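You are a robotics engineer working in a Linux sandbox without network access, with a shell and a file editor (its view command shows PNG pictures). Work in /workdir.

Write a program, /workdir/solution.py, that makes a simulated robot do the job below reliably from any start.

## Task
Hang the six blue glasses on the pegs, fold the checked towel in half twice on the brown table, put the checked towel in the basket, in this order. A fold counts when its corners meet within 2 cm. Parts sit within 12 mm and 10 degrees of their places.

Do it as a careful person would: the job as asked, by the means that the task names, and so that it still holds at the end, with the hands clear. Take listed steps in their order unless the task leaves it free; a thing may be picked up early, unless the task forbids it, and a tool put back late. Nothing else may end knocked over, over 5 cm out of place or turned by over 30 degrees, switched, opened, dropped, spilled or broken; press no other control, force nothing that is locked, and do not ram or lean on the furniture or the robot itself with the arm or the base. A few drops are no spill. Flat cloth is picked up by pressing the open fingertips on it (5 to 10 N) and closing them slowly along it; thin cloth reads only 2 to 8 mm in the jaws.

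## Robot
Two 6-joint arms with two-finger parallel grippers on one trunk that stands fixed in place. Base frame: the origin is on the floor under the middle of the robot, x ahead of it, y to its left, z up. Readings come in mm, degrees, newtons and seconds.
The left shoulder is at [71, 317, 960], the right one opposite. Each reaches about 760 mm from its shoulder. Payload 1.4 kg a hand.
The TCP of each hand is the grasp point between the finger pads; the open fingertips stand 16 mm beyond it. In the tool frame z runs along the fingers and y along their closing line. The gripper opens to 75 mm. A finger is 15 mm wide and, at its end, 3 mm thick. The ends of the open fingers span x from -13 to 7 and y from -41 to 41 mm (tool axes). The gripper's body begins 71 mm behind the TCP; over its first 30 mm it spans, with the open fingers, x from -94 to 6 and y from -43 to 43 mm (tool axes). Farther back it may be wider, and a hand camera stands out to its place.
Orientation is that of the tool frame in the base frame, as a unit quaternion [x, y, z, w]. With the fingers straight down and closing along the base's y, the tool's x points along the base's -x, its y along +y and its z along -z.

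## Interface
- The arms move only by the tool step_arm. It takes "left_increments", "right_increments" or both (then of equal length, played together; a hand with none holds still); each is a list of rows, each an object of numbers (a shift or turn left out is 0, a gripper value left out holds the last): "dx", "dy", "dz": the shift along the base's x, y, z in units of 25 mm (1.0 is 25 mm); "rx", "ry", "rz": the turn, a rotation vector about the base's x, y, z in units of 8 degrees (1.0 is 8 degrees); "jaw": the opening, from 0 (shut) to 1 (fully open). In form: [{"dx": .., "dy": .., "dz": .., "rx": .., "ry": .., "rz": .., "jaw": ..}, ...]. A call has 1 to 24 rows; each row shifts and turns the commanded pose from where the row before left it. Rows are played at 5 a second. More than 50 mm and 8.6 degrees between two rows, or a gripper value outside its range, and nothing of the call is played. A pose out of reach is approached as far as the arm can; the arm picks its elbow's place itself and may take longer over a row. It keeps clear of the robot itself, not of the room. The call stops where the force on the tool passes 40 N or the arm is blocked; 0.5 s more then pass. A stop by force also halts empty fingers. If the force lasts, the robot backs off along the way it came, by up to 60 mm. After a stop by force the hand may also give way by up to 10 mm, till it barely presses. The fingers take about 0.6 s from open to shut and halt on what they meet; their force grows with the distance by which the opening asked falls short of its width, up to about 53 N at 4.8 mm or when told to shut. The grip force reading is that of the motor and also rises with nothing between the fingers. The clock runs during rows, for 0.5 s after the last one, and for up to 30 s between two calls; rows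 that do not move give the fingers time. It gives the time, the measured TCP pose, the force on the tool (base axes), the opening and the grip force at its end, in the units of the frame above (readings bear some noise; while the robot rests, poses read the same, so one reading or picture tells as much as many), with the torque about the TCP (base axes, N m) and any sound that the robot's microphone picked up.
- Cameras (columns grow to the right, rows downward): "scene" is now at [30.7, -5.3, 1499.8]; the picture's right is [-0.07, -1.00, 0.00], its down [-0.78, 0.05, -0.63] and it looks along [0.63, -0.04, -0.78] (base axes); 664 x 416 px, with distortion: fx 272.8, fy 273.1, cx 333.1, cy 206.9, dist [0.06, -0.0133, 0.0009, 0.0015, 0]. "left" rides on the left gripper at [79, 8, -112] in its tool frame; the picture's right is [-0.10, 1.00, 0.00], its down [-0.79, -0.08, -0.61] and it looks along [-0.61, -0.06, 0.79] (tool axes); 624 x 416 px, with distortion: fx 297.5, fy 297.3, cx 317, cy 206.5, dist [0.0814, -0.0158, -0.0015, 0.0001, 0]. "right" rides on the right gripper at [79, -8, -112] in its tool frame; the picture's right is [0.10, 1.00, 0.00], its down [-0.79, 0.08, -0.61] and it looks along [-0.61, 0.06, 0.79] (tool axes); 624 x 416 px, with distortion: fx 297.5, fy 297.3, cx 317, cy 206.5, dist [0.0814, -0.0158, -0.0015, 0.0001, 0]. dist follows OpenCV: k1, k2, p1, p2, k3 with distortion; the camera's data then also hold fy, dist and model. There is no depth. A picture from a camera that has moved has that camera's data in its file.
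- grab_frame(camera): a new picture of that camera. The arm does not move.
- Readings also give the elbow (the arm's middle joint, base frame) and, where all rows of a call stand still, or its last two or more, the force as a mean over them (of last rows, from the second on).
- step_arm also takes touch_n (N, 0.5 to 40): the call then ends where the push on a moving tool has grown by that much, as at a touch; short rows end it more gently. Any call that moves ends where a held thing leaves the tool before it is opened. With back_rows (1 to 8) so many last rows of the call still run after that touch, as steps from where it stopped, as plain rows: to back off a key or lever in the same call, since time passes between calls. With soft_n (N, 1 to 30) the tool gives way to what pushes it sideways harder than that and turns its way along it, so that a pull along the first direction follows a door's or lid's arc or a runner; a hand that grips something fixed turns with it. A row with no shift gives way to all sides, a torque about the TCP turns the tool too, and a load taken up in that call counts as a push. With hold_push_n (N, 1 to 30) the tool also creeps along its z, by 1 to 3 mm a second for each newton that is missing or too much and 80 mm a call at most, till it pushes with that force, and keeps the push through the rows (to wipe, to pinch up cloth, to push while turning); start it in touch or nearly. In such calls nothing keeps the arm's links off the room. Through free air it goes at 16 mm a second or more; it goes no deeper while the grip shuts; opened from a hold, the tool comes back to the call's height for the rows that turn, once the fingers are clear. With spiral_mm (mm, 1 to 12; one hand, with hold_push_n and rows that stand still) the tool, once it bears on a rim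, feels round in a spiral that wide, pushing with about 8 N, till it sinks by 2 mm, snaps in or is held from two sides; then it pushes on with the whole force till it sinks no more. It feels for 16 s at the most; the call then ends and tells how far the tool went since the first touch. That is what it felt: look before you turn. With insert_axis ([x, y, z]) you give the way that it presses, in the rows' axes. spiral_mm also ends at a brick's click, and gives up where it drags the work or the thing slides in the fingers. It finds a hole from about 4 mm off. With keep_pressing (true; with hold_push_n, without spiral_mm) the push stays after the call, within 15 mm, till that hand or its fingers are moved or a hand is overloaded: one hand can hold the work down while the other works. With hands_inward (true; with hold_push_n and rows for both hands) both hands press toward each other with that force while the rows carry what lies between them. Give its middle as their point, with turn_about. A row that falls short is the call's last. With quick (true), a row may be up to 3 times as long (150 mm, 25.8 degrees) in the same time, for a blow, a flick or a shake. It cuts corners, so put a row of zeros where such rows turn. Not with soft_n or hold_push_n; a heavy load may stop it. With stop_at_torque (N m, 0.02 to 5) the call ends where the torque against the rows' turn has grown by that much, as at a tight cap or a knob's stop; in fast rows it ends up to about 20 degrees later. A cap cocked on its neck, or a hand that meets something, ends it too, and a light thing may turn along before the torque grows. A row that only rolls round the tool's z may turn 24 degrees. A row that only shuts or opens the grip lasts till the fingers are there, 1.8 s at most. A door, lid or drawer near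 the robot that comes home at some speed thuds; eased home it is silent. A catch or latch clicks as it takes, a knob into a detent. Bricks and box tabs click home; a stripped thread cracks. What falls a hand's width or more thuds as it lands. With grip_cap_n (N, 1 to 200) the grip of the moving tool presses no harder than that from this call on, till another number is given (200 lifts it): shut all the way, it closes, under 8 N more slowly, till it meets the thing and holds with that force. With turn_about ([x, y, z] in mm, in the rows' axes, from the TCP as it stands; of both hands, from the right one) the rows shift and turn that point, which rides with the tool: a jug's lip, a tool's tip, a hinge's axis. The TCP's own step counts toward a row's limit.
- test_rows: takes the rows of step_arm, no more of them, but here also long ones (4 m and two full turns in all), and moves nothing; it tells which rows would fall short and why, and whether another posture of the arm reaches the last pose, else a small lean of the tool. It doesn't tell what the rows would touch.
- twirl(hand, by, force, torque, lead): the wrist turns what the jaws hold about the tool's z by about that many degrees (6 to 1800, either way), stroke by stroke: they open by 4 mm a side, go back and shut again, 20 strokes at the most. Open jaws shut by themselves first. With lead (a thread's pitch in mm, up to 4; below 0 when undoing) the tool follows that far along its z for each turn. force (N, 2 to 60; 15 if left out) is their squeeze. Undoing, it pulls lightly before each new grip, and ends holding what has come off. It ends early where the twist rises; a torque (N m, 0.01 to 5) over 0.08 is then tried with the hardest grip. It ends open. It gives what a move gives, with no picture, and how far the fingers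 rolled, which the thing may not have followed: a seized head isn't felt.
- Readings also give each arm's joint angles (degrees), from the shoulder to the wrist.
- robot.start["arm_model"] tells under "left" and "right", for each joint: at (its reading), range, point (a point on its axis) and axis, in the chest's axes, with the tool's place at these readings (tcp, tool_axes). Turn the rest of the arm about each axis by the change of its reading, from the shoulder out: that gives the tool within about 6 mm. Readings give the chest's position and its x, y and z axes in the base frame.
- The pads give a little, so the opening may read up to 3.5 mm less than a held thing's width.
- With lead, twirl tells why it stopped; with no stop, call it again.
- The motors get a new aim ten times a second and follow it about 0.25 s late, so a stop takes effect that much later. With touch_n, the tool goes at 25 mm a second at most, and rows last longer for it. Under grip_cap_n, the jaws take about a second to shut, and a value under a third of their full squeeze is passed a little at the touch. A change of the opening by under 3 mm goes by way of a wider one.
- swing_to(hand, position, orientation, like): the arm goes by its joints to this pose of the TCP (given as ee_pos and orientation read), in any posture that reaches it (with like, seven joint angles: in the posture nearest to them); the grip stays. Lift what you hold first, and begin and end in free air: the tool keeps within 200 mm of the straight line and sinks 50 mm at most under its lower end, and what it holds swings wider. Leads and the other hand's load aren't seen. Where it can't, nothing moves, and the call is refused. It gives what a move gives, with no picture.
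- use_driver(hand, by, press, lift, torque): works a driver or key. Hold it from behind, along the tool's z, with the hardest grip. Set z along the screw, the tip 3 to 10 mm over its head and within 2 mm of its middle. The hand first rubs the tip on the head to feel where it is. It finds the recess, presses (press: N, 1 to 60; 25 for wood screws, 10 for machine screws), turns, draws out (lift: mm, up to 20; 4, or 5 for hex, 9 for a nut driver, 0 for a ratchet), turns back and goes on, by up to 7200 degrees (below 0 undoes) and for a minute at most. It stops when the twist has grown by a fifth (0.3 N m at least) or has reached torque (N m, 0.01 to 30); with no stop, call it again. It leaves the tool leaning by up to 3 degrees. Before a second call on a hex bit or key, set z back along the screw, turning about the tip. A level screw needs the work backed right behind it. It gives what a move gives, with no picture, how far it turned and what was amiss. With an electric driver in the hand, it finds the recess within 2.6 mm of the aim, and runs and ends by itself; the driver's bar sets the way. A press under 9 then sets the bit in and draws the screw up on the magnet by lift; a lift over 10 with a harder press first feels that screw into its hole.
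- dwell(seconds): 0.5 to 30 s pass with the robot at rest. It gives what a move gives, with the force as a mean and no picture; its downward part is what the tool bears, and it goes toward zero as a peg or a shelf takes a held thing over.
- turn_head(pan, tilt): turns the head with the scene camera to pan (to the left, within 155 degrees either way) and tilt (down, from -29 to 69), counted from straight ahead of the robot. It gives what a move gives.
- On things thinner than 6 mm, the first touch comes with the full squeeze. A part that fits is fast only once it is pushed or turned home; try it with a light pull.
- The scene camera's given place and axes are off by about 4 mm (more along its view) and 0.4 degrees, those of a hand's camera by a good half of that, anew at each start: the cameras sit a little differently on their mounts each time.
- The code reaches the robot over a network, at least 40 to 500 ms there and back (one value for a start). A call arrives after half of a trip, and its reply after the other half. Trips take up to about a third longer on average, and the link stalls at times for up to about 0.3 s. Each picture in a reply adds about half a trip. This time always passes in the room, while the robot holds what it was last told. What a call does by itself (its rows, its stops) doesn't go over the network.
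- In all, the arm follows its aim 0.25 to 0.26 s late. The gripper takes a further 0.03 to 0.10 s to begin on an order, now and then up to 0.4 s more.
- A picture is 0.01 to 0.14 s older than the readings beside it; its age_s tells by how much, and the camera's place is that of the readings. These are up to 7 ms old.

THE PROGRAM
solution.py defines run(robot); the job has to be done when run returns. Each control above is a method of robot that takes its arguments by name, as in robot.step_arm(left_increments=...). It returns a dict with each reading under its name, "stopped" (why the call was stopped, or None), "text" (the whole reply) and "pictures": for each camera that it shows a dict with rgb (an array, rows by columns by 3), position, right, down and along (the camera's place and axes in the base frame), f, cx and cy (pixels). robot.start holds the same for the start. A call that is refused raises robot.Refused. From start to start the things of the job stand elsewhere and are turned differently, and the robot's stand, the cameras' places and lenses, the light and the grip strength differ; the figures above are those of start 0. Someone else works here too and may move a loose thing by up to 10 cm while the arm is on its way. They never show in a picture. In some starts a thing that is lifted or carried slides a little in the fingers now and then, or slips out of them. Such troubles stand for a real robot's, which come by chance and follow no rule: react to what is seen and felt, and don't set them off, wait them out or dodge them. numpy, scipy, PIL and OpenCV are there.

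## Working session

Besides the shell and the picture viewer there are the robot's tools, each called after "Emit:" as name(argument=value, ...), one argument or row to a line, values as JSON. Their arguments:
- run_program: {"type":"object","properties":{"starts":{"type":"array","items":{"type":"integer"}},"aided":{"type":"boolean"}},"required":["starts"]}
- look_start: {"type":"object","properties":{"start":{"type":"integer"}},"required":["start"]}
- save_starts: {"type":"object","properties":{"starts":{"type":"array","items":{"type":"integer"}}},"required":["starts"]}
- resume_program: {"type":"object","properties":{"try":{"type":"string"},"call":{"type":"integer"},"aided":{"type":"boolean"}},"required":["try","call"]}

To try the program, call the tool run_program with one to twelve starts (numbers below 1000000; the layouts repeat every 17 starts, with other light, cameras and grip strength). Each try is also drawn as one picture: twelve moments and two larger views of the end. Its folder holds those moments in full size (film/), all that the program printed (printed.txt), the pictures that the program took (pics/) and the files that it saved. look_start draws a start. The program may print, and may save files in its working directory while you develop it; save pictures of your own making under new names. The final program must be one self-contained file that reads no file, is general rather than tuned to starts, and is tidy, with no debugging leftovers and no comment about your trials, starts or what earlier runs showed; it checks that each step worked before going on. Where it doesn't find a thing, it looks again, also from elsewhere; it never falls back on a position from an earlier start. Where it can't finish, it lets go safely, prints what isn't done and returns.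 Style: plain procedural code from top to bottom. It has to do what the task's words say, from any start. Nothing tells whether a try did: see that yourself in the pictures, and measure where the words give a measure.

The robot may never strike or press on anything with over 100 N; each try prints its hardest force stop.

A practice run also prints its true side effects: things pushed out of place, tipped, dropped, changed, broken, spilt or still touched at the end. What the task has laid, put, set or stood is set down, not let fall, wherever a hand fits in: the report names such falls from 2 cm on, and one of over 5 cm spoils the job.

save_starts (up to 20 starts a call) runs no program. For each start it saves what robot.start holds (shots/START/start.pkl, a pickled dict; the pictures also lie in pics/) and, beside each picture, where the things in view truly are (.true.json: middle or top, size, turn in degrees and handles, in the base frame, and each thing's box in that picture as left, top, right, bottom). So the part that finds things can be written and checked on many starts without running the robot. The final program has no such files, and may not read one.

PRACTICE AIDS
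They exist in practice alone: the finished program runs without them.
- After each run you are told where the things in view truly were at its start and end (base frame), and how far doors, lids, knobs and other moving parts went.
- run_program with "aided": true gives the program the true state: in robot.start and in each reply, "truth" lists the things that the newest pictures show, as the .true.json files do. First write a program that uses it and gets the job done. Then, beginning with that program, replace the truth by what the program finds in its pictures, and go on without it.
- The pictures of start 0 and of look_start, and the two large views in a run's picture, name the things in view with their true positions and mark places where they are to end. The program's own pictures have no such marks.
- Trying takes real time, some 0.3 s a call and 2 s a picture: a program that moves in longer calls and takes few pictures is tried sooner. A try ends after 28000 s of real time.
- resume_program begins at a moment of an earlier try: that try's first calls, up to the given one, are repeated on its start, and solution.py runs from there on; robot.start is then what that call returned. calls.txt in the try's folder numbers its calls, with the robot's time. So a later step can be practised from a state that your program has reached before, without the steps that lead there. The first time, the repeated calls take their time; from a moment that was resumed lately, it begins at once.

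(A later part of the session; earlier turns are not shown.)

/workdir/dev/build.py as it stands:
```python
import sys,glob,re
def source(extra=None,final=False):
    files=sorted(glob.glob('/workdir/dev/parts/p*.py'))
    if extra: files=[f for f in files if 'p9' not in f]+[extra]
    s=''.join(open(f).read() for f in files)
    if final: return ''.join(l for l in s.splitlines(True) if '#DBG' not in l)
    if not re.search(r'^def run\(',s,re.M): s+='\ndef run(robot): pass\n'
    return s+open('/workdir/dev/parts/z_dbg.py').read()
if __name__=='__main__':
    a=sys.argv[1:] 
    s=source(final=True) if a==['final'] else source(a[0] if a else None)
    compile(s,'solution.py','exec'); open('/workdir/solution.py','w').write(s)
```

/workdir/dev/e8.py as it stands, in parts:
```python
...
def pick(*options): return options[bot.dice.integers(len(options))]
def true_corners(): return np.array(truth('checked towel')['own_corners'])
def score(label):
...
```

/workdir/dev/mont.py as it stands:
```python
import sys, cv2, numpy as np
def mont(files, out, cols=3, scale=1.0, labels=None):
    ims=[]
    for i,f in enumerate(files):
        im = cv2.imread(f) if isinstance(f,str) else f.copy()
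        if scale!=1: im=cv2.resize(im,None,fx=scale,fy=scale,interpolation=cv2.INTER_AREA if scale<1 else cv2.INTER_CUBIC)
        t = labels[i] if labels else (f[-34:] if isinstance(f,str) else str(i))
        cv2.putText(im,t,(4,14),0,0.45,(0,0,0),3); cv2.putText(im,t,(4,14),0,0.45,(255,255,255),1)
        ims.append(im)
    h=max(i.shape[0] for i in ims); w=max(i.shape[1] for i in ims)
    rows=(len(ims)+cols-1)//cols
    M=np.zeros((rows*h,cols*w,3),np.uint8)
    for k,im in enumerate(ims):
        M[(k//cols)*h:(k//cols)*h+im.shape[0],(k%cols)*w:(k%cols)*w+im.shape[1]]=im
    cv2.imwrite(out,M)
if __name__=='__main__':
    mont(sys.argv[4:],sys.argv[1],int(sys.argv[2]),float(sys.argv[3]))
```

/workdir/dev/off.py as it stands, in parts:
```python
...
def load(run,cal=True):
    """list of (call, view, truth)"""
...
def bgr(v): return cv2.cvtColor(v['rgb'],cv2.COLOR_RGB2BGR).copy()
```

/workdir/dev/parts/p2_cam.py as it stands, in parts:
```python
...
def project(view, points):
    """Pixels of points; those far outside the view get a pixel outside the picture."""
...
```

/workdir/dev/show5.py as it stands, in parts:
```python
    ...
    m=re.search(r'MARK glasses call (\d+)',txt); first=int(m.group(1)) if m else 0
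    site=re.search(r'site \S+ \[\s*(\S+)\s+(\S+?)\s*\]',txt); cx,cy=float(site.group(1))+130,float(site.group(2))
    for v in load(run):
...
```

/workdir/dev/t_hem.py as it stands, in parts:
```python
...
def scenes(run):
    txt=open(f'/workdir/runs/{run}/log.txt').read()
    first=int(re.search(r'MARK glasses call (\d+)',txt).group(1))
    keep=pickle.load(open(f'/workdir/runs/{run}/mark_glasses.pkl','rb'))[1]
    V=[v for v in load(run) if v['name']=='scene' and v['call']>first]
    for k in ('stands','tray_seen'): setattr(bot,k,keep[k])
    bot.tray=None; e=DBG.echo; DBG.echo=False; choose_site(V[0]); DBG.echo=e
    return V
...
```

Emit:
run_program(
  starts=[68,69,70,72,74,75,77,78,79,81,82,84],
  aided=true,
)

```text
start 68: the program ran to its end; ended at 550 s after 295 calls; force stops 0; side effects: none; picture: runs/011_start68/film.png
truly, at the start (base frame, mm): 
truly, at the end (base frame, mm): blue glass middle [610.0, 386.0, 805.0], turned -79.0 degrees; blue glass middle [685.0, 388.0, 805.0], turned -100.0 degrees; checked towel middle [650.0, 106.0, 764.0], its own corners [[613.0, 25.0, 751.0], [575.0, 132.0, 751.0], [657.0, 251.0, 751.0], [700.0, -10.0, 754.0]], 28% lying open; brown table top [696.0, -143.0, 750.0], turned -90.0 degrees; glass stand middle [650.0, 460.0, 787.0], turned -90.0 degrees; large soup plate middle [940.0, 110.0, 769.0], turned 160.0 degrees; draining tray middle [450.0, 458.0, 755.0], turned -99.0 degrees; basket middle [520.0, -303.0, 775.0], turned -72.0 degrees; large soup plate middle [934.0, -226.0, 777.0], turned 40.0 degrees; large soup plate middle [934.0, -226.0, 769.0], turned -80.0 degrees; microfibre cloth middle [777.0, -371.0, 768.0], its own corners [[682.0, -343.0, 782.0], [776.0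, -373.0, 753.0], [826.0, -413.0, 753.0], [779.0, -374.0, 792.0]], 31% lying open; flowered plate middle [931.0, 537.0, 813.0], turned -78.0 degrees; lettered plate middle [932.0, 538.0, 821.0], turned -90.0 degrees; ribbed plate middle [930.0, 538.0, 806.0], turned -115.0 degrees; ribbed plate middle [929.0, 538.0, 800.0], turned -50.0 degrees
glasses done
the towel does not lie open

start 69: the program ran to its end; ended at 533 s after 272 calls; force stops 0; side effects: none; picture: runs/011_start69/film.png
truly, at the start (base frame, mm): 
truly, at the end (base frame, mm): blue glass middle [514.0, 537.0, 805.0], turned -116.0 degrees; blue glass middle [587.0, 530.0, 805.0], turned -117.0 degrees; blue glass middle [591.0, 461.0, 805.0], turned -95.0 degrees; checked towel middle [490.0, 95.0, 763.0], its own corners [[406.0, 147.0, 751.0], [543.0, 126.0, 751.0], [673.0, 70.0, 755.0], [386.0, 38.0, 769.0]], 34% lying open; brown table top [596.0, -143.0, 750.0], turned -90.0 degrees; towel basket top [458.0, -267.0, 754.0], turned -101.0 degrees; large soup plate middle [840.0, 110.0, 769.0], turned 160.0 degrees; basket middle [458.0, -267.0, 775.0], turned -101.0 degrees; glass stand middle [550.0, 460.0, 787.0], turned -90.0 degrees; large soup plate middle [834.0, -226.0, 777.0], turned 40.0 degrees; tumbler middle [560.0, -525.0, 796.0], turned -90.0 degrees; large soup plate middle [834.0, -226.0, 769.0], turned -80.0 degrees; tumbler middle [572.0, -618.0, 796.0], turned -90.0 degrees; draining tray middle [358.0, 436.0, 755.0], turned -89.0 degrees
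glasses done
the towel does not lie open

start 70: the program ran to its end; ended at 519 s after 276 calls; force stops 0; side effects: none; picture: runs/011_start70/film.png
truly, at the start (base frame, mm): 
truly, at the end (base frame, mm): blue glass middle [513.0, 432.0, 805.0], turned -103.0 degrees; blue glass middle [514.0, 360.0, 805.0], turned -15.0 degrees; blue glass middle [516.0, 283.0, 805.0], turned -39.0 degrees; blue glass middle [585.0, 427.0, 805.0], turned -118.0 degrees; blue glass middle [587.0, 355.0, 805.0], turned -19.0 degrees; blue glass middle [590.0, 284.0, 805.0], turned -34.0 degrees; checked towel middle [558.0, -4.0, 759.0], its own corners [[420.0, -140.0, 751.0], [560.0, 128.0, 756.0], [509.0, 136.0, 751.0], [570.0, -115.0, 759.0]], 50% lying open; brown table top [595.0, -244.0, 750.0], turned -90.0 degrees; glass stand middle [550.0, 360.0, 787.0], turned -90.0 degrees; large soup plate middle [840.0, 10.0, 769.0], turned 160.0 degrees; basket middle [456.0, -399.0, 775.0], turned -83.0 degrees; large soup plate middle [834.0, -326.0, 777.0], turned 40.0 degrees; large soup plate middle [833.0, -327.0, 769.0], turned -80.0 degrees; draining tray middle [355.0, 344.0, 755.0], turned -92.0 degrees; microfibre cloth middle [678.0, -471.0, 769.0], its own corners [[608.0, -458.0, 798.0], [677.0, -476.0, 753.0], [725.0, -511.0, 753.0], [679.0, -477.0, 791.0]], 30% lying open; lettered plate middle [832.0, 437.0, 821.0], turned -90.0 degrees
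truly, parts that move: room door turns from 0 (shut) to 85 (open) degrees: 0 at the start, 0 to 0 on the way, 0 at the end
glasses done
the towel does not lie open

start 72: the program ran to its end; ended at 689 s after 336 calls; force stops 0; side effects: none; picture: runs/011_start72/film.png
truly, at the start (base frame, mm): blue glass middle [458.0, 374.0, 801.0], turned -97.0 degrees; blue glass middle [447.0, 286.0, 801.0], turned -97.0 degrees; blue glass middle [437.0, 199.0, 801.0], turned -97.0 degrees; blue glass middle [368.0, 384.0, 801.0], turned -97.0 degrees; blue glass middle [358.0, 297.0, 801.0], turned -97.0 degrees; blue glass middle [347.0, 210.0, 801.0], turned -97.0 degrees; checked towel middle [471.0, -32.0, 774.0], its own corners [[460.0, -11.0, 751.0], [474.0, -127.0, 763.0], [480.0, -36.0, 813.0], [459.0, 106.0, 751.0]], 21% lying open; brown table top [646.0, -293.0, 750.0], turned -90.0 degrees; towel basket top [440.0, -409.0, 754.0], turned -89.0 degrees; draining tray middle [403.0, 292.0, 755.0], turned -97.0 degrees
truly, at the end (base frame, mm): blue glass middle [564.0, 384.0, 805.0], turned -115.0 degrees; blue glass middle [567.0, 311.0, 805.0], turned -18.0 degrees; blue glass middle [569.0, 237.0, 805.0], turned -43.0 degrees; blue glass middle [636.0, 383.0, 805.0], turned -82.0 degrees; blue glass middle [641.0, 311.0, 805.0], turned -29.0 degrees; blue glass middle [640.0, 236.0, 805.0], turned -54.0 degrees; checked towel middle [428.0, -387.0, 764.0], its own corners [[488.0, -464.0, 769.0], [487.0, -500.0, 763.0], [532.0, -352.0, 755.0], [438.0, -291.0, 776.0]], 29% lying open; brown table top [646.0, -293.0, 750.0], turned -90.0 degrees; towel basket top [440.0, -409.0, 754.0], turned -89.0 degrees; basket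 middle [440.0, -409.0, 775.0], turned -89.0 degrees; draining tray middle [403.0, 292.0, 755.0], turned -97.0 degrees; glass stand middle [600.0, 310.0, 787.0], turned -90.0 degrees
glasses done
the towel does not lie open

start 74: the program ran to its end; ended at 550 s after 271 calls; force stops 0; side effects: none; picture: runs/011_start74/film.png
truly, at the start (base frame, mm): 
truly, at the end (base frame, mm): blue glass middle [611.0, 431.0, 805.0], turned -70.0 degrees; blue glass middle [613.0, 283.0, 805.0], turned -67.0 degrees; blue glass middle [611.0, 356.0, 805.0], turned -80.0 degrees; blue glass middle [684.0, 432.0, 805.0], turned -60.0 degrees; blue glass middle [685.0, 356.0, 805.0], turned -89.0 degrees; blue glass middle [686.0, 284.0, 805.0], turned -64.0 degrees; checked towel middle [580.0, 12.0, 763.0], its own corners [[505.0, 20.0, 769.0], [464.0, 31.0, 762.0], [466.0, 92.0, 751.0], [598.0, 12.0, 769.0]], 24% lying open; brown table top [695.0, -244.0, 750.0], turned -90.0 degrees; towel basket top [557.0, -391.0, 754.0], turned -105.0 degrees; draining tray middle [455.0, 360.0, 755.0], turned -90.0 degrees; basket middle [557.0, -391.0, 775.0], turned -105.0 degrees
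glasses done
the towel does not lie open

start 75: the program ran to its end; ended at 570 s after 277 calls; force stops 0; side effects: blue glass broken; picture: runs/011_start75/film.png
truly, at the start (base frame, mm): 
truly, at the end (base frame, mm): blue glass middle [7629.0, -12808.0, -60002.0], turned 24.0 degrees; blue glass middle [611.0, 430.0, 805.0], turned -72.0 degrees; blue glass middle [613.0, 356.0, 805.0], turned -56.0 degrees; blue glass middle [683.0, 432.0, 805.0], turned -88.0 degrees; blue glass middle [688.0, 361.0, 805.0], turned -46.0 degrees; blue glass middle [688.0, 286.0, 805.0], turned -66.0 degrees; checked towel middle [538.0, -3.0, 761.0], its own corners [[645.0, -25.0, 791.0], [496.0, 3.0, 751.0], [387.0, 62.0, 751.0], [567.0, -67.0, 758.0]], 35% lying open; brown table top [695.0, -244.0, 750.0], turned -90.0 degrees; towel basket top [525.0, -400.0, 754.0], turned -94.0 degrees; draining tray middle [455.0, 360.0, 755.0], turned -90.0 degrees; basket middle [525.0, -400.0, 775.0], turned -94.0 degrees
not all glasses hang on their pegs
the towel does not lie open

start 77: the program ran to its end; ended at 534 s after 274 calls; force stops 0; side effects: plate white was pushed out of place; picture: runs/011_start77/film.png
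truly, at the start (base frame, mm): 
truly, at the end (base frame, mm): blue glass middle [462.0, 479.0, 805.0], turned -110.0 degrees; blue glass middle [462.0, 409.0, 805.0], turned -93.0 degrees; blue glass middle [469.0, 340.0, 805.0], turned -87.0 degrees; blue glass middle [534.0, 487.0, 805.0], turned -119.0 degrees; blue glass middle [537.0, 410.0, 805.0], turned -90.0 degrees; blue glass middle [540.0, 335.0, 805.0], turned -9.0 degrees; checked towel middle [633.0, 65.0, 760.0], its own corners [[605.0, -126.0, 752.0], [547.0, 134.0, 751.0], [650.0, 207.0, 751.0], [595.0, 35.0, 752.0]], 36% lying open; brown table top [546.0, -193.0, 750.0], turned -90.0 degrees; towel basket top [380.0, -275.0, 754.0], turned -95.0 degrees; draining tray middle [303.0, 384.0, 755.0], turned -94.0 degrees; basket middle [380.0, -275.0, 775.0], turned -95.0 degrees; large soup plate middle [357.0, 252.0, 777.0], turned 98.0 degrees; glass stand middle [500.0, 410.0, 787.0], turned -90.0 degrees; tumbler middle [510.0, -575.0, 796.0], turned -90.0 degrees; tumbler middle [522.0, -668.0, 796.0], turned -90.0 degrees
truly, parts that move: room door turns from 0 (shut) to 85 (open) degrees: 0 at the start, 0 to 0 on the way, 0 at the end
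glasses done
the towel does not lie open

start 78: the program ran to its end; ended at 501 s after 270 calls; force stops 0; side effects: none; picture: runs/011_start78/film.png
truly, at the start (base frame, mm): blue glass middle [491.0, 435.0, 801.0], turned -86.0 degrees; blue glass middle [497.0, 347.0, 801.0], turned -86.0 degrees; blue glass middle [503.0, 260.0, 801.0], turned -86.0 degrees; blue glass middle [401.0, 429.0, 801.0], turned -86.0 degrees; blue glass middle [407.0, 341.0, 801.0], turned -86.0 degrees; blue glass middle [413.0, 254.0, 801.0], turned -86.0 degrees; checked towel middle [521.0, 18.0, 774.0], its own corners [[510.0, 39.0, 751.0], [524.0, -77.0, 763.0], [530.0, 14.0, 813.0], [509.0, 156.0, 751.0]], 21% lying open; brown table top [695.0, -244.0, 750.0], turned -90.0 degrees; towel basket top [529.0, -326.0, 754.0], turned -68.0 degrees; draining tray middle [452.0, 344.0, 755.0], turned -86.0 degrees; basket middle [529.0, -326.0, 775.0], turned -68.0 degrees
truly, at the end (base frame, mm): blue glass middle [613.0, 434.0, 805.0], turned -78.0 degrees; blue glass middle [611.0, 292.0, 805.0], turned -34.0 degrees; blue glass middle [691.0, 435.0, 805.0], turned -69.0 degrees; blue glass middle [690.0, 358.0, 805.0], turned -50.0 degrees; blue glass middle [689.0, 285.0, 805.0], turned -61.0 degrees; checked towel middle [546.0, 40.0, 767.0], its own corners [[654.0, 50.0, 762.0], [503.0, 1.0, 756.0], [349.0, 16.0, 751.0], [615.0, 74.0, 762.0]], 25% lying open; brown table top [695.0, -244.0, 750.0], turned -90.0 degrees; towel basket top [529.0, -326.0, 754.0], turned -68.0 degrees; large soup plate middle [940.0, 10.0, 769.0], turned 160.0 degrees; glass stand middle [650.0, 360.0, 787.0], turned -90.0 degrees; draining tray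 middle [452.0, 344.0, 755.0], turned -86.0 degrees; basket middle [529.0, -326.0, 775.0], turned -68.0 degrees
glasses done
the towel does not lie open

start 79: the program ran to its end; ended at 578 s after 277 calls; force stops 0; side effects: none; picture: runs/011_start79/film.png
truly, at the start (base frame, mm): 
truly, at the end (base frame, mm): blue glass middle [513.0, 579.0, 805.0], turned -112.0 degrees; blue glass middle [588.0, 505.0, 805.0], turned -97.0 degrees; blue glass middle [589.0, 434.0, 805.0], turned -53.0 degrees; checked towel middle [608.0, 171.0, 759.0], its own corners [[524.0, 294.0, 753.0], [501.0, 28.0, 751.0], [607.0, -6.0, 763.0], [634.0, 246.0, 752.0]], 48% lying open; brown table top [596.0, -93.0, 750.0], turned -90.0 degrees; towel basket top [424.0, -211.0, 754.0], turned -105.0 degrees; large soup plate middle [840.0, 160.0, 769.0], turned 160.0 degrees; glass stand middle [550.0, 510.0, 787.0], turned -90.0 degrees; large soup plate middle [834.0, -176.0, 777.0], turned 40.0 degrees; large soup plate middle [834.0, -176.0, 769.0], turned -80.0 degrees; basket middle [424.0, -211.0, 775.0], turned -105.0 degrees; microfibre cloth middle [677.0, -321.0, 767.0], its own corners [[569.0, -288.0, 756.0], [676.0, -323.0, 753.0], [726.0, -363.0, 753.0], [679.0, -325.0, 791.0]], 31% lying open; draining tray middle [359.0, 489.0, 755.0], turned -94.0 degrees; flowered plate middle [831.0, 587.0, 813.0], turned -78.0 degrees; lettered plate middle [832.0, 588.0, 821.0], turned -90.0 degrees; ribbed plate middle [830.0, 588.0, 806.0], turned -115.0 degrees
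glasses done
the towel does not lie open

start 81: the program ran to its end; ended at 532 s after 270 calls; force stops 0; side effects: none; picture: runs/011_start81/film.png
truly, at the start (base frame, mm): 
truly, at the end (base frame, mm): blue glass middle [610.0, 235.0, 805.0], turned -54.0 degrees; blue glass middle [687.0, 381.0, 805.0], turned -98.0 degrees; blue glass middle [685.0, 308.0, 805.0], turned -55.0 degrees; blue glass middle [689.0, 238.0, 805.0], turned -51.0 degrees; checked towel middle [554.0, -19.0, 763.0], its own corners [[373.0, -48.0, 752.0], [571.0, 8.0, 751.0], [623.0, -52.0, 760.0], [443.0, 3.0, 757.0]], 32% lying open; brown table top [695.0, -294.0, 750.0], turned -90.0 degrees; towel basket top [512.0, -413.0, 754.0], turned -77.0 degrees; large soup plate middle [940.0, -40.0, 769.0], turned 160.0 degrees; glass stand middle [650.0, 310.0, 787.0], turned -90.0 degrees; basket middle [512.0, -413.0, 775.0], turned -77.0 degrees; draining tray middle [455.0, 310.0, 755.0], turned -90.0 degrees
glasses done
the towel does not lie open

start 82: the program ran to its end; ended at 512 s after 273 calls; force stops 0; side effects: none; picture: runs/011_start82/film.png
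truly, at the start (base frame, mm): 
truly, at the end (base frame, mm): blue glass middle [518.0, 433.0, 805.0], turned -93.0 degrees; blue glass middle [515.0, 359.0, 805.0], turned -18.0 degrees; blue glass middle [516.0, 283.0, 805.0], turned -41.0 degrees; blue glass middle [588.0, 427.0, 805.0], turned -120.0 degrees; blue glass middle [589.0, 356.0, 805.0], turned -6.0 degrees; blue glass middle [589.0, 284.0, 805.0], turned -40.0 degrees; checked towel middle [598.0, 14.0, 763.0], its own corners [[675.0, 11.0, 755.0], [484.0, -39.0, 751.0], [497.0, -31.0, 751.0], [674.0, -14.0, 764.0]], 33% lying open; brown table top [595.0, -244.0, 750.0], turned -90.0 degrees; large soup plate middle [840.0, 10.0, 769.0], turned 160.0 degrees; draining tray middle [358.0, 350.0, 755.0], turned -92.0 degrees; large soup plate middle [834.0, -326.0, 777.0], turned 40.0 degrees; large soup plate middle [833.0, -327.0, 769.0], turned -80.0 degrees; glass stand middle [550.0, 360.0, 787.0], turned -90.0 degrees; room door middle [1068.0, 46.0, 1002.0], turned to 0.0 degrees (shut 0.0, open 85.0)
truly, parts that move: room door turns from 0 (shut) to 85 (open) degrees: 0 at the start, 0 to 0 on the way, 0 at the end
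glasses done
the towel does not lie open

start 84: the program ran to its end; ended at 606 s after 280 calls; force stops 0; side effects: none; picture: runs/011_start84/film.png
truly, at the start (base frame, mm): 
truly, at the end (base frame, mm): blue glass middle [567.0, 429.0, 805.0], turned -26.0 degrees; blue glass middle [567.0, 357.0, 805.0], turned -23.0 degrees; blue glass middle [567.0, 285.0, 805.0], turned -37.0 degrees; blue glass middle [639.0, 429.0, 805.0], turned -71.0 degrees; blue glass middle [638.0, 357.0, 805.0], turned -51.0 degrees; blue glass middle [638.0, 287.0, 805.0], turned -48.0 degrees; checked towel middle [562.0, 5.0, 762.0], its own corners [[513.0, 128.0, 758.0], [581.0, -135.0, 786.0], [411.0, -118.0, 751.0], [578.0, 135.0, 751.0]], 44% lying open; brown table top [645.0, -244.0, 750.0], turned -90.0 degrees; glass stand middle [600.0, 360.0, 787.0], turned -90.0 degrees; draining tray middle [408.0, 327.0, 755.0], turned -89.0 degrees; basket middle [492.0, -385.0, 775.0], turned -115.0 degrees; large soup plate middle [890.0, 10.0, 769.0], turned 160.0 degrees; large soup plate middle [884.0, -326.0, 777.0], turned 40.0 degrees; large soup plate middle [883.0, -327.0, 769.0], turned -80.0 degrees; microfibre cloth middle [727.0, -471.0, 768.0], its own corners [[622.0, -444.0, 768.0], [726.0, -474.0, 753.0], [776.0, -513.0, 753.0], [729.0, -474.0, 792.0]], 31% lying open; flowered plate middle [881.0, 436.0, 813.0], turned -78.0 degrees
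glasses done
the towel does not lie open
```

```bash
cd /workdir/dev; for s in 68 69 70 72 74 79; do echo == $s; sed -n '/MARK glasses/,$p' ../runs/011_start$s/log.txt | grep -E 'VARIANT|PINCH|MISS|SCORE|chosen|CRASH' | sed 's/SCORE seen.*open/open/; s/VARIANT//' | cut -c1-110 | tr '\n' '|'; echo; done; python3 show5.py 9 011_start68 011_start69 011_start70 011_start74 011_start79 011_start81 >/dev/null
```

```text
== 68
 plan Ym|open 0.21 top 824.0| spread along 0|chosen 72.74|PINCH {'left': 2.4, 'right': 2.9}|open 0.38 top 806.0| spread along 1|chosen 93.76|PINCH {'left': 2.2, 'right': 2.8}|open 0.41 top 800.0| spread along 1|chosen 282.84|PINCH {'left': 2.6, 'right': 3.2}|open 0.58 top 787.0| spread along 0|chosen 160.56|PINCH {'left': 3.0, 'right': 2.0}|open 0.39 top 790.0| spread along 0|chosen 99.9|PINCH {'left': 2.8, 'right': 2.8}|open 0.33 top 796.0| spread along 1|PINCH {'right': 4.9}|open 0.18 top 828.0| spread along 1|chosen 58.99|PINCH {'left': 2.2, 'right': 2.2}|open 0.22 top 807.0| spread along 1|chosen 42.02|PINCH {'left': 7.0, 'right': 4.2}|
== 69
 plan Yr|open 0.21 top 824.0| spread along 1|chosen 70.68|PINCH {'left': 2.3, 'right': 4.1}|open 0.65 top 791.0| spread along 1|PINCH {'left': 1.6}|open 0.46 top 787.0| spread along 0|chosen 78.87|PINCH {'left': 1.8, 'right': 3.0}|open 0.33 top 802.0| spread along 1|PINCH {'left': 2.3}|open 0.39 top 791.0| spread along 0|chosen 174.94|PINCH {'left': 1.8, 'right': 4.4}|open 0.51 top 786.0| spread along 0|chosen 361.99|PINCH {'left': 2.1, 'right': 2.3}|open 0.66 top 793.0| spread along 0|chosen 315.9|PINCH {'left': 3.0, 'right': 2.3}|open 0.54 top 789.0| spread along 1|PINCH {'left': 1.8}|
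== 70
 plan Yr|open 0.21 top 824.0| spread along 0|chosen 68.62|PINCH {'left': 2.3, 'right': 4.8}|open 0.52 top 789.0| spread along 0|chosen 174.74|PINCH {'left': 2.1, 'right': 3.4}|open 0.54 top 803.0| spread along 1|chosen 103.42|PINCH {'left': 2.3, 'right': 2.7}|open 0.51 top 788.0| spread along 1|PINCH {'left': 2.9}|open 0.27 top 789.0| spread along 0|chosen 94.05|PINCH {'left': 3.6, 'right': 3.1}|open 0.24 top 799.0| spread along 0|chosen 88.16|PINCH {'left': 4.0, 'right': 5.0}|open 0.22 top 802.0| spread along 0|PINCH {'right': 2.1}|open 0.39 top 797.0| spread along 1|chosen 114.85|PINCH {'left': 2.1, 'right': 2.3}|
== 72
 plan Ym|open 0.21 top 824.0| spread along 0|chosen 75.03|PINCH {'left': 6.4, 'right': 7.8}|open 0.79 top 785.0| spread along 0|chosen 347.81|PINCH {'left': 2.3, 'right': 1.8}|open 0.76 top 778.0| spread along 0|chosen 433.59|PINCH {'left': 2.1, 'right': 2.3}|open 0.78 top 775.0| spread along 0|chosen 286.98|PINCH {'left': 2.3, 'right': 0.0}|MISS the fingers did not catch the towel|open 0.74 top 774.0| spread along 0|chosen 431.84|PINCH {'left': 2.3, 'right': 2.3}|open 0.73 top 789.0| spread along 0|chosen 436.86|PINCH {'left': 2.5, 'right': 2.1}|open 0.88 top 783.0| spread along 0|chosen 436.51|PINCH {'left': 2.5, 'right': 2.5}|open 0.89 top 770.0| fold1 middles 40|PINCH {'left': 2.5, 'right': 2.8}|SCORE fold1 t 579.3 03 2 12 20 01 366 32 378 02 380 13 364 open 0.51 top 763.0| nudge 4 low [ 479. -243.  751.] top [ 474. -228.  763.]|SCORE nudged t 594.5 03 11 12 12 01 367 32 378 02 373 13 373 open 0.51 top 765.0| fold2 end inset 8 press 3|PINCH {'right': 2.1}|SCORE fold2 t 637.7 03 140 12 16 01 49 32 199 02 63 13 187 open 0.31 top 779.0| basket inset -7 spine 1 238.58 190.94 0.73|PINCH {'right': 3.0}|MISS the basket is not to be seen|
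== 74
 plan Xr|open 0.21 top 824.0| spread along 1|chosen 79.67|PINCH {'left': 2.1, 'right': 2.1}|open 0.52 top 793.0| spread along 0|chosen 100.32|PINCH {'left': 2.3, 'right': 2.1}|open 0.4 top 796.0| spread along 0|chosen 93.98|PINCH {'left': 2.9, 'right': 2.9}|open 0.53 top 791.0| spread along 0|MISS stopped in row 7 (left hand): the held thing left the tool; the commanded pose is now the measured one|open 0.53 top 791.0| spread along 1|chosen 101.33|PINCH {'left': 0.0, 'right': 2.6}|MISS the fingers did not catch the towel|open 0.53 top 792.0| spread along 0|chosen 97.99|PINCH {'left': 3.1, 'right': 2.3}|open 0.48 top 789.0| spread along 1|PINCH {'left': 4.4}|open 0.24 top 808.0| spread along 0|chosen 77.89|MISS stopped in row 3 (left hand): the arm was blocked; the commanded pose is now the measured one|
== 79
 plan Yr|open 0.21 top 824.0| spread along 0|chosen 62.75|PINCH {'left': 2.2, 'right': 3.0}|open 0.25 top 811.0| spread along 1|PINCH {'left': 2.6}|open 0.26 top 807.0| spread along 0|chosen 95.4|PINCH {'left': 3.6, 'right': 2.9}|MISS the arms are in each other's way|open 0.28 top 799.0| spread along 0|PINCH {'left': 2.3}|open 0.16 top 806.0| spread along 1|PINCH {'left': 3.6}|open 0.35 top 800.0| spread along 1|chosen 84.45|PINCH {'left': 3.4, 'right': 2.2}|open 0.4 top 787.0| spread along 1|chosen 58.02|PINCH {'left': 3.5, 'right': 2.3}|open 0.37 top 785.0| spread along 1|chosen 94.95|PINCH {'left': 3.2, 'right': 2.5}|
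```

View /workdir/dev/m1.png

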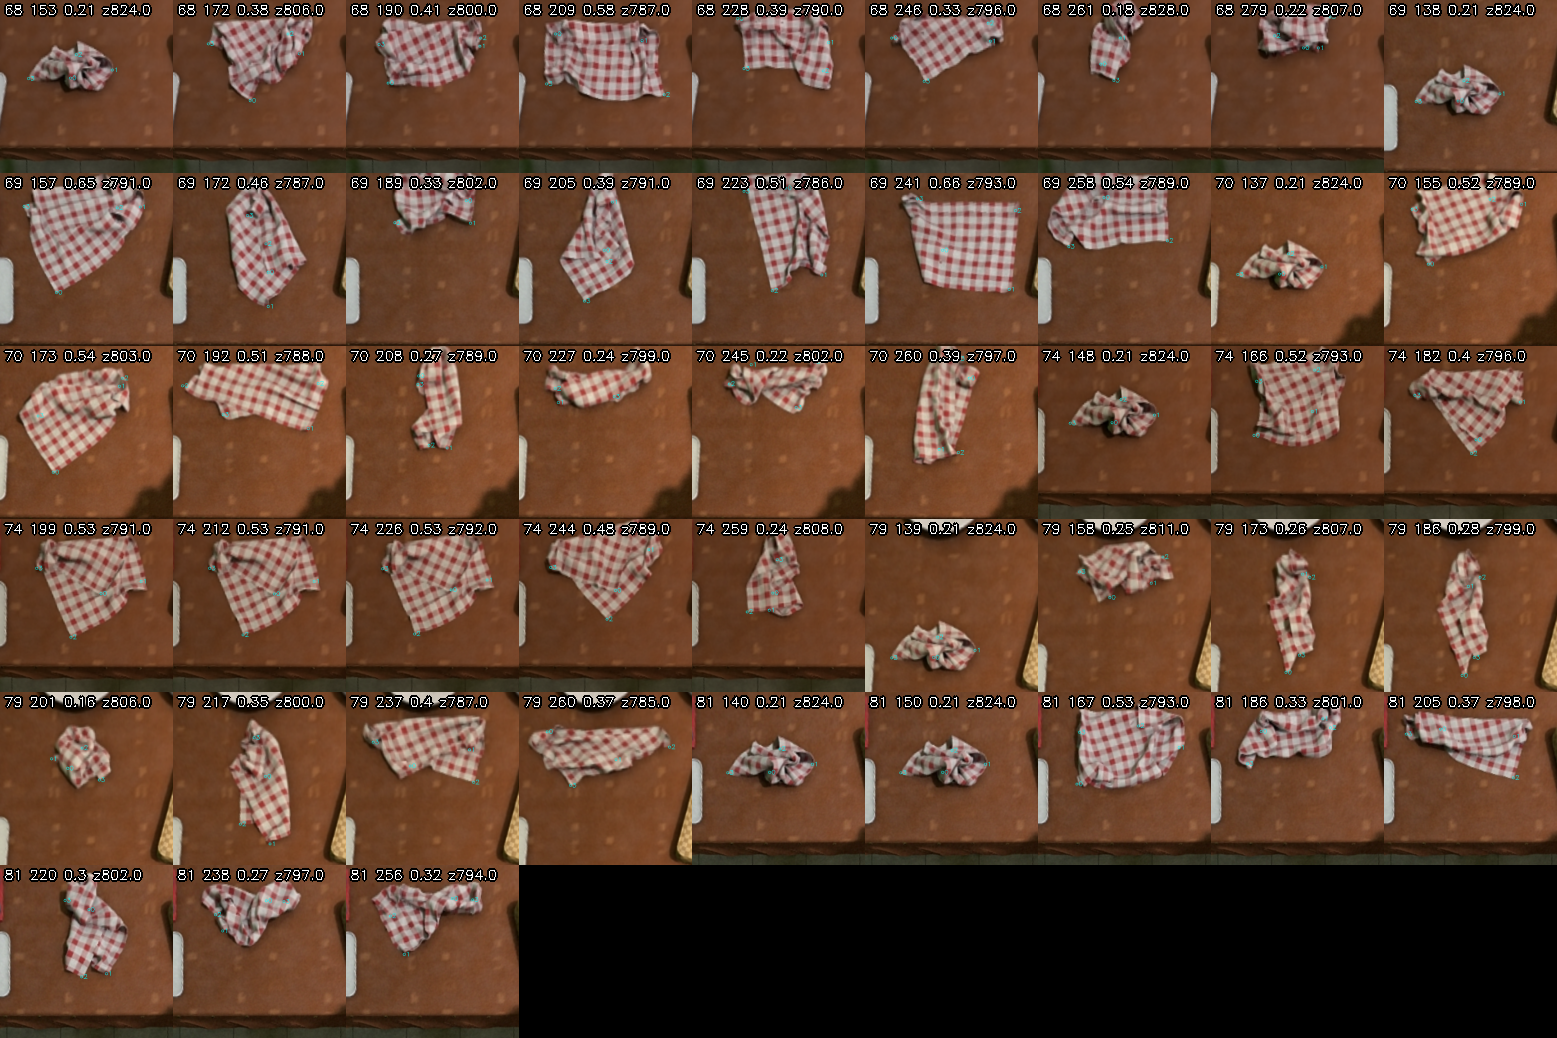

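```bash
cd /workdir/dev; sed -i 's/cx,cy=float(site.group(1))+130/cx,cy=float(site.group(1))+170/' show5.py; python3 show5.py 5 011_start72 >/dev/null; sed -n '/MARK glasses/,$p' ../runs/011_start72/log.txt | grep -v '^   \[.*t=' | cut -c1-210 | head -90
```

```text
MARK glasses call 139
VARIANT plan Ym
   [140] look scene [[460, -11, 751], [474, -127, 763], [480, -36, 813], [459, 106, 751]] 0.21 824.0
tray [395.  292.5  -6.9] 0.86
basket [ 431.8 -410.    -2.5] 0.75
site 260.0 [320. -50.] 0 14.57
SCORE seen t 249.0 03 117 12 104 01 117 32 156 02 70 13 234 open 0.21 top 824.0
frame 234.12 139.11 area 0.21 filled 0.68 -12.53
VARIANT spread along 0
pairs [(75, False, [[473.0, -120.0], [474.0, 57.0]]), (68, False, [[482.0, -118.0], [474.0, 57.0]]), (67, False, [[473.0, -120.0], [460.0, 34.0]]), (57, False, [[429.0, -87.0], [474.0, 57.0]])]
lift: span 185 swing 0.52 twists [ 29. -12.] kept 1 lean 14
chosen 75.03
   [142] look left [[460, -11, 751], [474, -127, 763], [480, -36, 813], [459, 106, 751]] 0.21 824.0
   [143] look right [[460, -11, 751], [474, -127, 763], [480, -36, 813], [459, 106, 751]] 0.21 824.0
middle [473.9  57. ] [0. 0.] cost 0.0
TRY left askew 0.0 tilt 0.0
middle [ 472.9 -119.8] [-6. 16.] cost 17.46
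TRY right askew 0.0 tilt 0.0
PINCH {'left': 6.4, 'right': 7.8}
lift: span 185 swing 2.76 twists [31. -9.] kept 1 lean 0
stretch 185.0 2.55
stretch 217.0 3.87
stretch 249.0 5.79
stretch 281.0 8.51
stretch 313.0 25.11
   [160] look scene [[367, 93, 765], [466, -216, 751], [581, -139, 755], [606, 83, 752]] 0.79 785.0
basket [ 432.2 -410.    -2.6] 0.75
site 260.0 [320. -50.] 0 14.23
SCORE seen t 295.3 03 240 12 138 01 325 32 223 02 316 13 330 open 0.79 top 785.0
frame 355.43 282.7 area 0.82 filled 0.86 10.56
VARIANT spread along 0
pairs [(348, True, [[381.0, 53.0], [465.0, -201.0]]), (263, True, [[633.0, -150.0], [623.0, 50.0]]), (130, False, [[625.0, -184.0], [405.0, 63.0]]), (121, False, [[623.0, 90.0], [504.0, -216.0]])]
lift: span 252.94 swing -18.62 twists [-90. -56.] kept 1 lean 0
chosen 347.81
   [162] look left [[367, 93, 765], [466, -216, 751], [581, -139, 755], [606, 83, 752]] 0.79 785.0
   [163] look right [[367, 93, 765], [466, -216, 751], [581, -139, 755], [606, 83, 752]] 0.79 785.0
middle [381.   52.6] [10.  2.] cost 16.31
TRY left askew 0.0 tilt 0.0
middle [ 465.  -200.7] [6. 4.] cost 11.99
TRY right askew 0.0 tilt 0.0
PINCH {'left': 2.3, 'right': 1.8}
lift: span 249.79 swing -17.92 twists [-90. -56.] kept 1 lean 0
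stretch 249.79 1.3
stretch 281.79 13.67
   [177] look scene [[578, 124, 753], [568, -171, 754], [430, -253, 760], [375, 107, 751]] 0.76 778.0
basket [ 431.9 -409.5   -2.6] 0.74
site 260.0 [320. -50.] 0 13.9
SCORE seen t 337.8 03 204 12 161 01 295 32 364 02 405 13 338 open 0.76 top 778.0
frame 376.08 259.08 area 0.81 filled 0.88 4.4
VARIANT spread along 0
pairs [(434, True, [[387.0, 63.0], [412.0, -209.0]]), (284, True, [[558.0, 108.0], [413.0, 98.0]]), (128, False, [[425.0, -208.0], [579.0, 88.0]]), (128, False, [[579.0, -226.0], [407.0, 76.0]])]
lift: span 261.41 swing -6.04 twists [-90. -61.] kept 1 lean 0
chosen 433.59
   [179] look left [[578, 124, 753], [568, -171, 754], [430, -253, 760], [375, 107, 751]] 0.76 778.0
   [180] look right [[578, 124, 753], [568, -171, 754], [430, -253, 760], [375, 107, 751]] 0.76 778.0
middle [387.5  63.2] [8. 4.] cost 13.8
TRY left askew 0.0 tilt 0.0
middle [ 412.3 -209.3] [8. 6.] cost 16.55
TRY right askew 15.0 tilt 0.0
PINCH {'left': 2.1, 'right': 2.3}
lift: span 259.43 swing -6.08 twists [-90. -61.] kept 1 lean 0
stretch 259.43 0.82
stretch 291.43 17.12
   [194] look scene [[370, 120, 753], [433, -206, 751], [572, -221, 775], [587, 132, 758]] 0.78 775.0
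basket [ 432.1 -410.1   -2.6] 0.74
site 260.0 [320. -50.] 0 14.54
SCORE seen t 380.2 03 217 12 142 01 332 32 354 02 397 13 371 open 0.78 top 775.0
frame 378.82 255.21 area 0.81 filled 0.89 1.3
VARIANT spread along 0
pairs [(287, True, [[560.0, 114.0], [415.0, 107.0]]), (228, True, [[380.0, 78.0], [573.0, -214.0]]), (124, False, [[431.0, -209.0], [566.0, 101.0]]), (123, False, [[563.0, -216.0], [405.0, 86.0]])]
lift: span 124.11 swing -90.79 twists [-90. -42.] kept 0.5 lean 14
chosen 286.98
   [196] look left [[370, 120, 753], [433, -206, 751], [572, -221, 775], [587, 132, 758]] 0.78 775.0
   [197] look right [[370, 120, 753], [433, -206, 751], [572, -221, 775], [587, 132, 758]] 0.78 775.0
middle [414.5 107.5] [  4. -16.] cost 26.4
TRY left askew -30.0 tilt 38.0
middle [560.3 113.6] [  2. -14.] cost 23.66
TRY right askew 45.0 tilt 45.0
PINCH {'left': 2.3, 'right': 0.0}
MISS the fingers did not catch the towel
   [207] look scene [[383, 132, 767], [430, -206, 751], [567, -214, 774], [570, 142, 757]] 0.74 774.0
basket [ 431.9 -410.4   -2.5] 0.74
site 260.0 [320. -50.] 0 14.66
SCORE seen t 412.5 03 188 12 139 01 342 32 356 02 392 13 375 open 0.74 top 774.0
frame 379.74 234.22 area 0.77 filled 0.91 2.89
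VARIANT spread along 0
pairs [(432, True, [[386.0, 94.0], [414.0, -175.0]]), (374, True, [[582.0, -178.0], [576.0, 101.0]]), (132, False, [[559.0, -210.0], [404.0, 94.0]]), (119, False, [[404.0, 94.0], [483.0, -217.0]])]
lift: span 257.93 swing -6.7 twists [-90. -58.] kept 1 lean 0
chosen 431.84
   [209] look left [[383, 132, 767], [430, -206, 751], [567, -214, 774], [570, 142, 757]] 0.74 774.0
```

View /workdir/dev/m1.png

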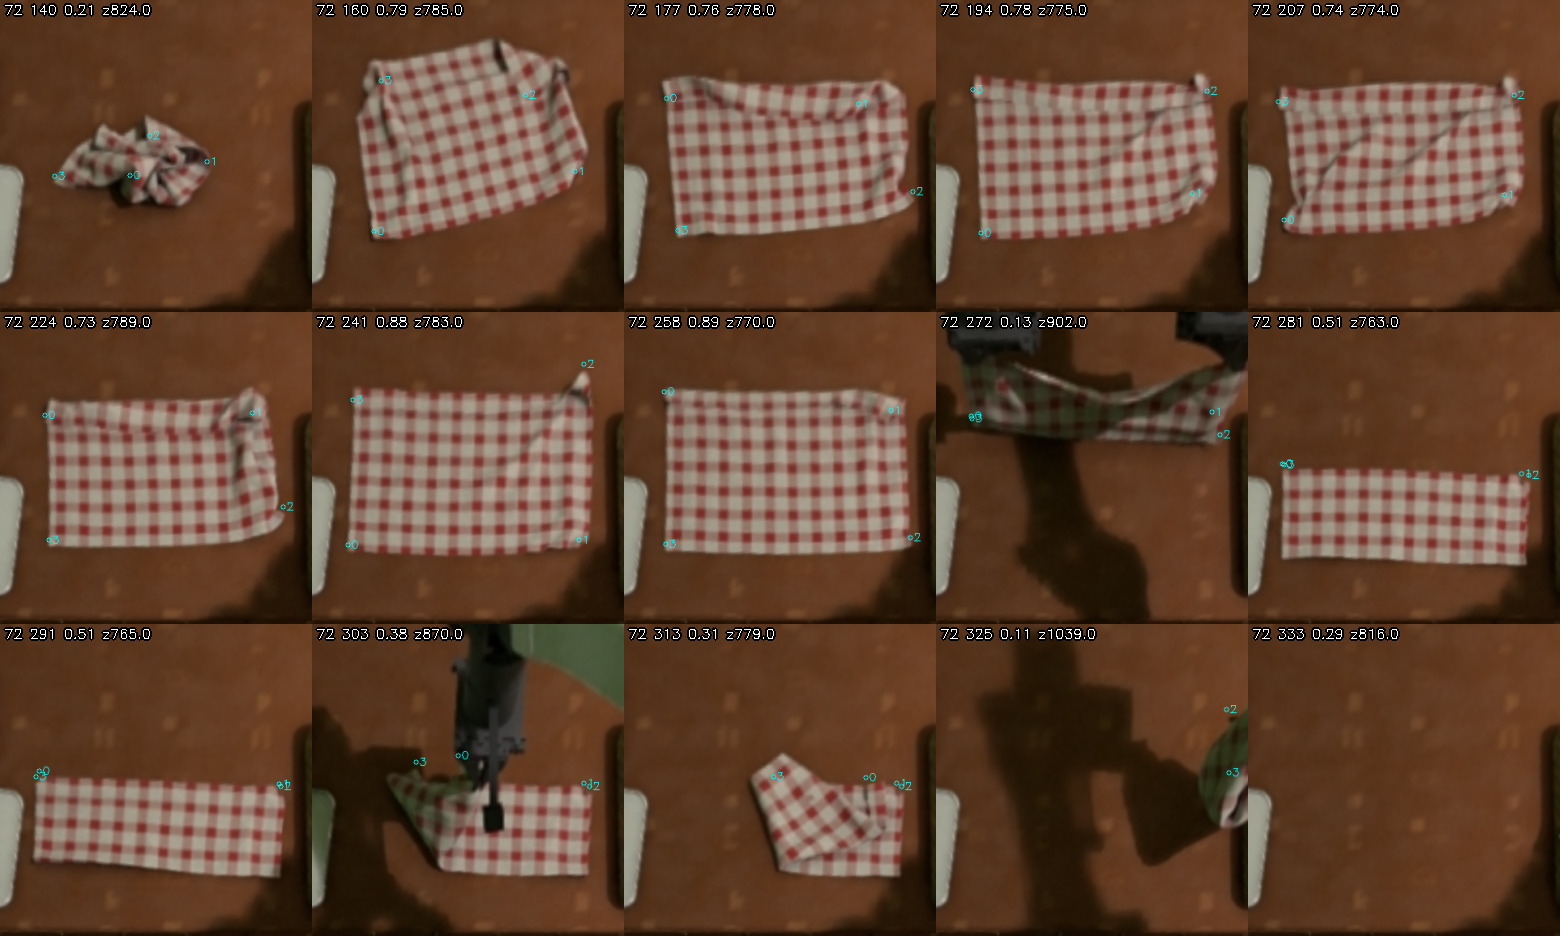

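```bash
cd /workdir/dev; cat > t_r1.py <<'E'
import re,sys,glob,pickle,numpy as np,ast
for run in sys.argv[1:]:
  for d in sorted(glob.glob(f'/workdir/runs/{run}_start*')):
    t=open(d+'/log.txt').read(); t=t[t.index('MARK glasses'):]; L=t.split('\n')
    sc=[(i,l) for i,l in enumerate(L) if 'look scene' in l]
    c=np.array(ast.literal_eval(re.search(r'\[\[.*\]\]',sc[0][1]).group(0)))
    k=next(i for i,l in enumerate(L) if l.startswith('PINCH'))
    prev=[l for l in L[:k] if ' t=' in l][-2]
    P=[np.array(x.split(),float) for x in re.findall(r'[lr]:\[([^\]]*)\]',prev)]
    nxt=next((l for i,l in sc if i>k and float(l.split()[-1])<860),'')
    st=[l.split()[1] for l in L[k:k+30] if l.startswith('stretch')]
    tr=[re.sub(r'TRY \w+ ','',l)[-42:] for l in L[:k] if l.startswith('TRY')][-2:]
    print(d[14:],[(p[:2]-c[j,:2]).round().astype(int).tolist() for p,j in zip(P,(3,1))],re.findall(r'[\d.]+',L[k]),st[-1:],nxt.split()[-2:],[re.findall(r'askew (\S+) tilt (\S+)',x) for x in [l for l in L[:k] if l.startswith('TRY')][-2:]])
E
python3 t_r1.py 010 011
grep -n -E 'MISS|PUT|held |thud|scene:|stopped' ../runs/011_start75/log.txt | head -24 | cut -c1-200
cat > t_crumple.py <<'E'
from off import *
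ims=[];labs=[]
for run in ('011_start72','011_start68','011_start79'):
    first=pickle.load(open(f'/workdir/runs/{run}/mark_glasses.pkl','rb'))[0]
    for v in [v for v in load(run) if v['call']>first and v['name']!='scene'][:2]:
        im=bgr(v)
        for i,c in enumerate(v['truth']['checked towel']['own_corners']):
            p=project(v,np.array(c)).astype(int); cv2.circle(im,tuple(p.tolist()),4,(255,255,0)); cv2.putText(im,str(i),tuple((p+4).tolist()),0,.6,(255,255,0))
        ims.append(im); labs.append(run+v['name'])
mont(ims,'m1.png',3,0.83,labs)
E
python3 t_crumple.py
```

```text
010_start51 [[15, -34], [-26, 35]] ['2.7', '2.3'] ['280.0'] ['0.35', '804.0'] [[('0.07', '0.0')], [('-18.16', '25.0')]]
010_start52 [[7, -34], [-1, 34]] ['2.0', '2.7'] ['356.38'] ['0.66', '789.0'] [[('0.84', '0.0')], [('12.29', '5.0')]]
010_start54 [[-8, -18], [-32, 42]] ['2.4', '4.7'] ['350.0'] ['0.53', '790.0'] [[('-4.13', '0.0')], [('-27.61', '20.0')]]
010_start55 [[-8, -30], [-10, 25]] ['3.0', '3.0'] ['365.49'] ['0.63', '786.0'] [[('-8.19', '0.0')], [('5.86', '0.0')]]
010_start56 [[7, -34], [1, 31]] ['2.0', '3.4'] ['357.56'] ['0.62', '788.0'] [[('1.13', '0.0')], [('15.17', '25.0')]]
010_start59 [[-2, -30], [-37, 47]] ['2.7', '3.4'] ['245.0'] ['0.34', '808.0'] [[('-4.67', '0.0')], [('-23.28', '10.0')]]
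010_start60 [[0, -33], [-38, 53]] ['2.6', '4.9'] ['385.0'] ['0.48', '790.0'] [[('-12.44', '0.0')], [('25.47', '0.0')]]
010_start61 [[-12, -184]] ['3.0'] [] ['0.22', '802.0'] [[('-11.51', '5.0')]]
010_start62 [[5, -33], [-3, 29]] ['2.7', '3.1'] ['358.07'] ['0.58', '799.0'] [[('-6.54', '0.0')], [('12.58', '15.0')]]
010_start63 [[6, -36], [-2, 27]] ['2.6', '3.4'] ['358.79'] ['0.62', '788.0'] [[('-3.52', '0.0')], [('12.94', '0.0')]]
010_start66 [[-8, -31], [-4, 27]] ['2.8', '3.4'] ['359.29'] ['0.66', '803.0'] [[('-5.25', '0.0')], [('7.94', '15.0')]]
010_start67 [[10, -31], [12, 35]] ['1.8', '2.4'] ['324.04'] ['0.75', '801.0'] [[('-8.14', '0.0')], [('-1.02', '5.0')]]
011_start68 [[15, -46], [-18, 46]] ['2.4', '2.9'] ['249.0'] ['0.38', '806.0'] [[('0.0', '5.0')], [('-15.0', '30.0')]]
011_start69 [[18, -49], [7, 26]] ['2.3', '4.1'] ['313.0'] ['0.65', '791.0'] [[('0.0', '0.0')], [('0.0', '10.0')]]
011_start70 [[15, -54], [-7, 27]] ['2.3', '4.8'] ['281.0'] ['0.52', '789.0'] [[('0.0', '0.0')], [('0.0', '0.0')]]
011_start72 [[6, -51], [-13, 26]] ['6.4', '7.8'] ['313.0'] ['0.79', '785.0'] [[('0.0', '0.0')], [('0.0', '0.0')]]
011_start74 [[12, -51], [0, 38]] ['2.1', '2.1'] ['249.0'] ['0.52', '793.0'] [[('0.0', '10.0')], [('0.0', '15.0')]]
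011_start75 [[13, -51], [8, 20]] ['2.0', '2.0'] ['313.0'] ['0.69', '791.0'] [[('0.0', '10.0')], [('0.0', '15.0')]]
011_start77 [[17, -54], [-2, 34]] ['2.2', '3.8'] ['313.0'] ['0.48', '808.0'] [[('0.0', '0.0')], [('0.0', '0.0')]]
011_start78 [[10, -46], [8, 28]] ['2.1', '2.8'] ['313.0'] ['0.64', '795.0'] [[('0.0', '10.0')], [('0.0', '15.0')]]
011_start79 [[21, -53], [-28, 41]] ['2.2', '3.0'] ['217.0'] ['0.25', '811.0'] [[('0.0', '0.0')], [('-15.0', '15.0')]]
011_start81 [[12, -53], [11, 36]] ['2.2', '2.4'] ['249.0'] ['0.53', '793.0'] [[('0.0', '15.0')], [('0.0', '10.0')]]
011_start82 [[2, -48], [-13, 32]] ['2.1', '3.4'] ['313.0'] ['0.63', '794.0'] [[('0.0', '0.0')], [('0.0', '0.0')]]
011_start84 [[21, -50], [16, 42]] ['2.0', '2.2'] ['249.0'] ['0.51', '796.0'] [[('0.0', '0.0')], [('0.0', '5.0')]]
32:scene: stand [643.  357.3   0. ] 0.85 taken [] loose [[405.0, 357.0], [406.0, 271.0], [403.0, 442.0], [491.0, 269.0], [490.0, 355.0], [490.0, 441.0]]
50:held [ -0.6  -0.4 -28.8   0. ] 0.85
61:scene: stand [643.6 356.4  -0. ] 0.83 taken [5] loose [[406.0, 271.0], [405.0, 357.0], [490.0, 269.0], [490.0, 355.0]]
73:held [ 1.4 -3.3 -0.4  1.3] 0.85
84:scene: stand [642.4 356.1   0.3] 0.8 taken [4, 5] loose [[406.0, 271.0], [490.0, 269.0], [490.0, 355.0]]
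96:held [ 2.6 -0.5 -0.9  0.2] 0.86
107:scene: stand [642.4 356.6   0.1] 0.77 taken [3, 4, 5] loose [[491.0, 269.0], [490.0, 355.0]]
119:held [ 4.2 -1.1 -5.8  0.3] 0.74
129:scene: stand [642.5 356.6   0.2] 0.72 taken [2, 3, 4, 5] loose [[491.0, 269.0]]
141:held [ 2.7 -2.1 -5.9  1.2] 0.76
151:scene: stand [642.  356.   -0.4] 0.63 taken [1, 2, 3, 4, 5] loose []
152:MISS a glass is missing
155:scene: stand [642.6 356.5   0.1] 0.63 taken [1, 2, 3, 4, 5] loose []
156:MISS a glass is missing
159:scene: stand [642.5 356.5  -0. ] 0.63 taken [1, 2, 3, 4, 5] loose []
160:MISS a glass is missing
163:scene: stand [642.5 356.    0.1] 0.63 taken [1, 2, 3, 4, 5] loose []
164:MISS a glass is missing
167:scene: stand [642.5 356.6   0.3] 0.63 taken [1, 2, 3, 4, 5] loose []
168:MISS a glass is missing
171:scene: stand [642.4 356.3  -0.3] 0.63 taken [1, 2, 3, 4, 5] loose []
172:MISS a glass is missing
175:scene: stand [642.4 356.4   0.2] 0.63 taken [1, 2, 3, 4, 5] loose []
176:MISS a glass is missing
```

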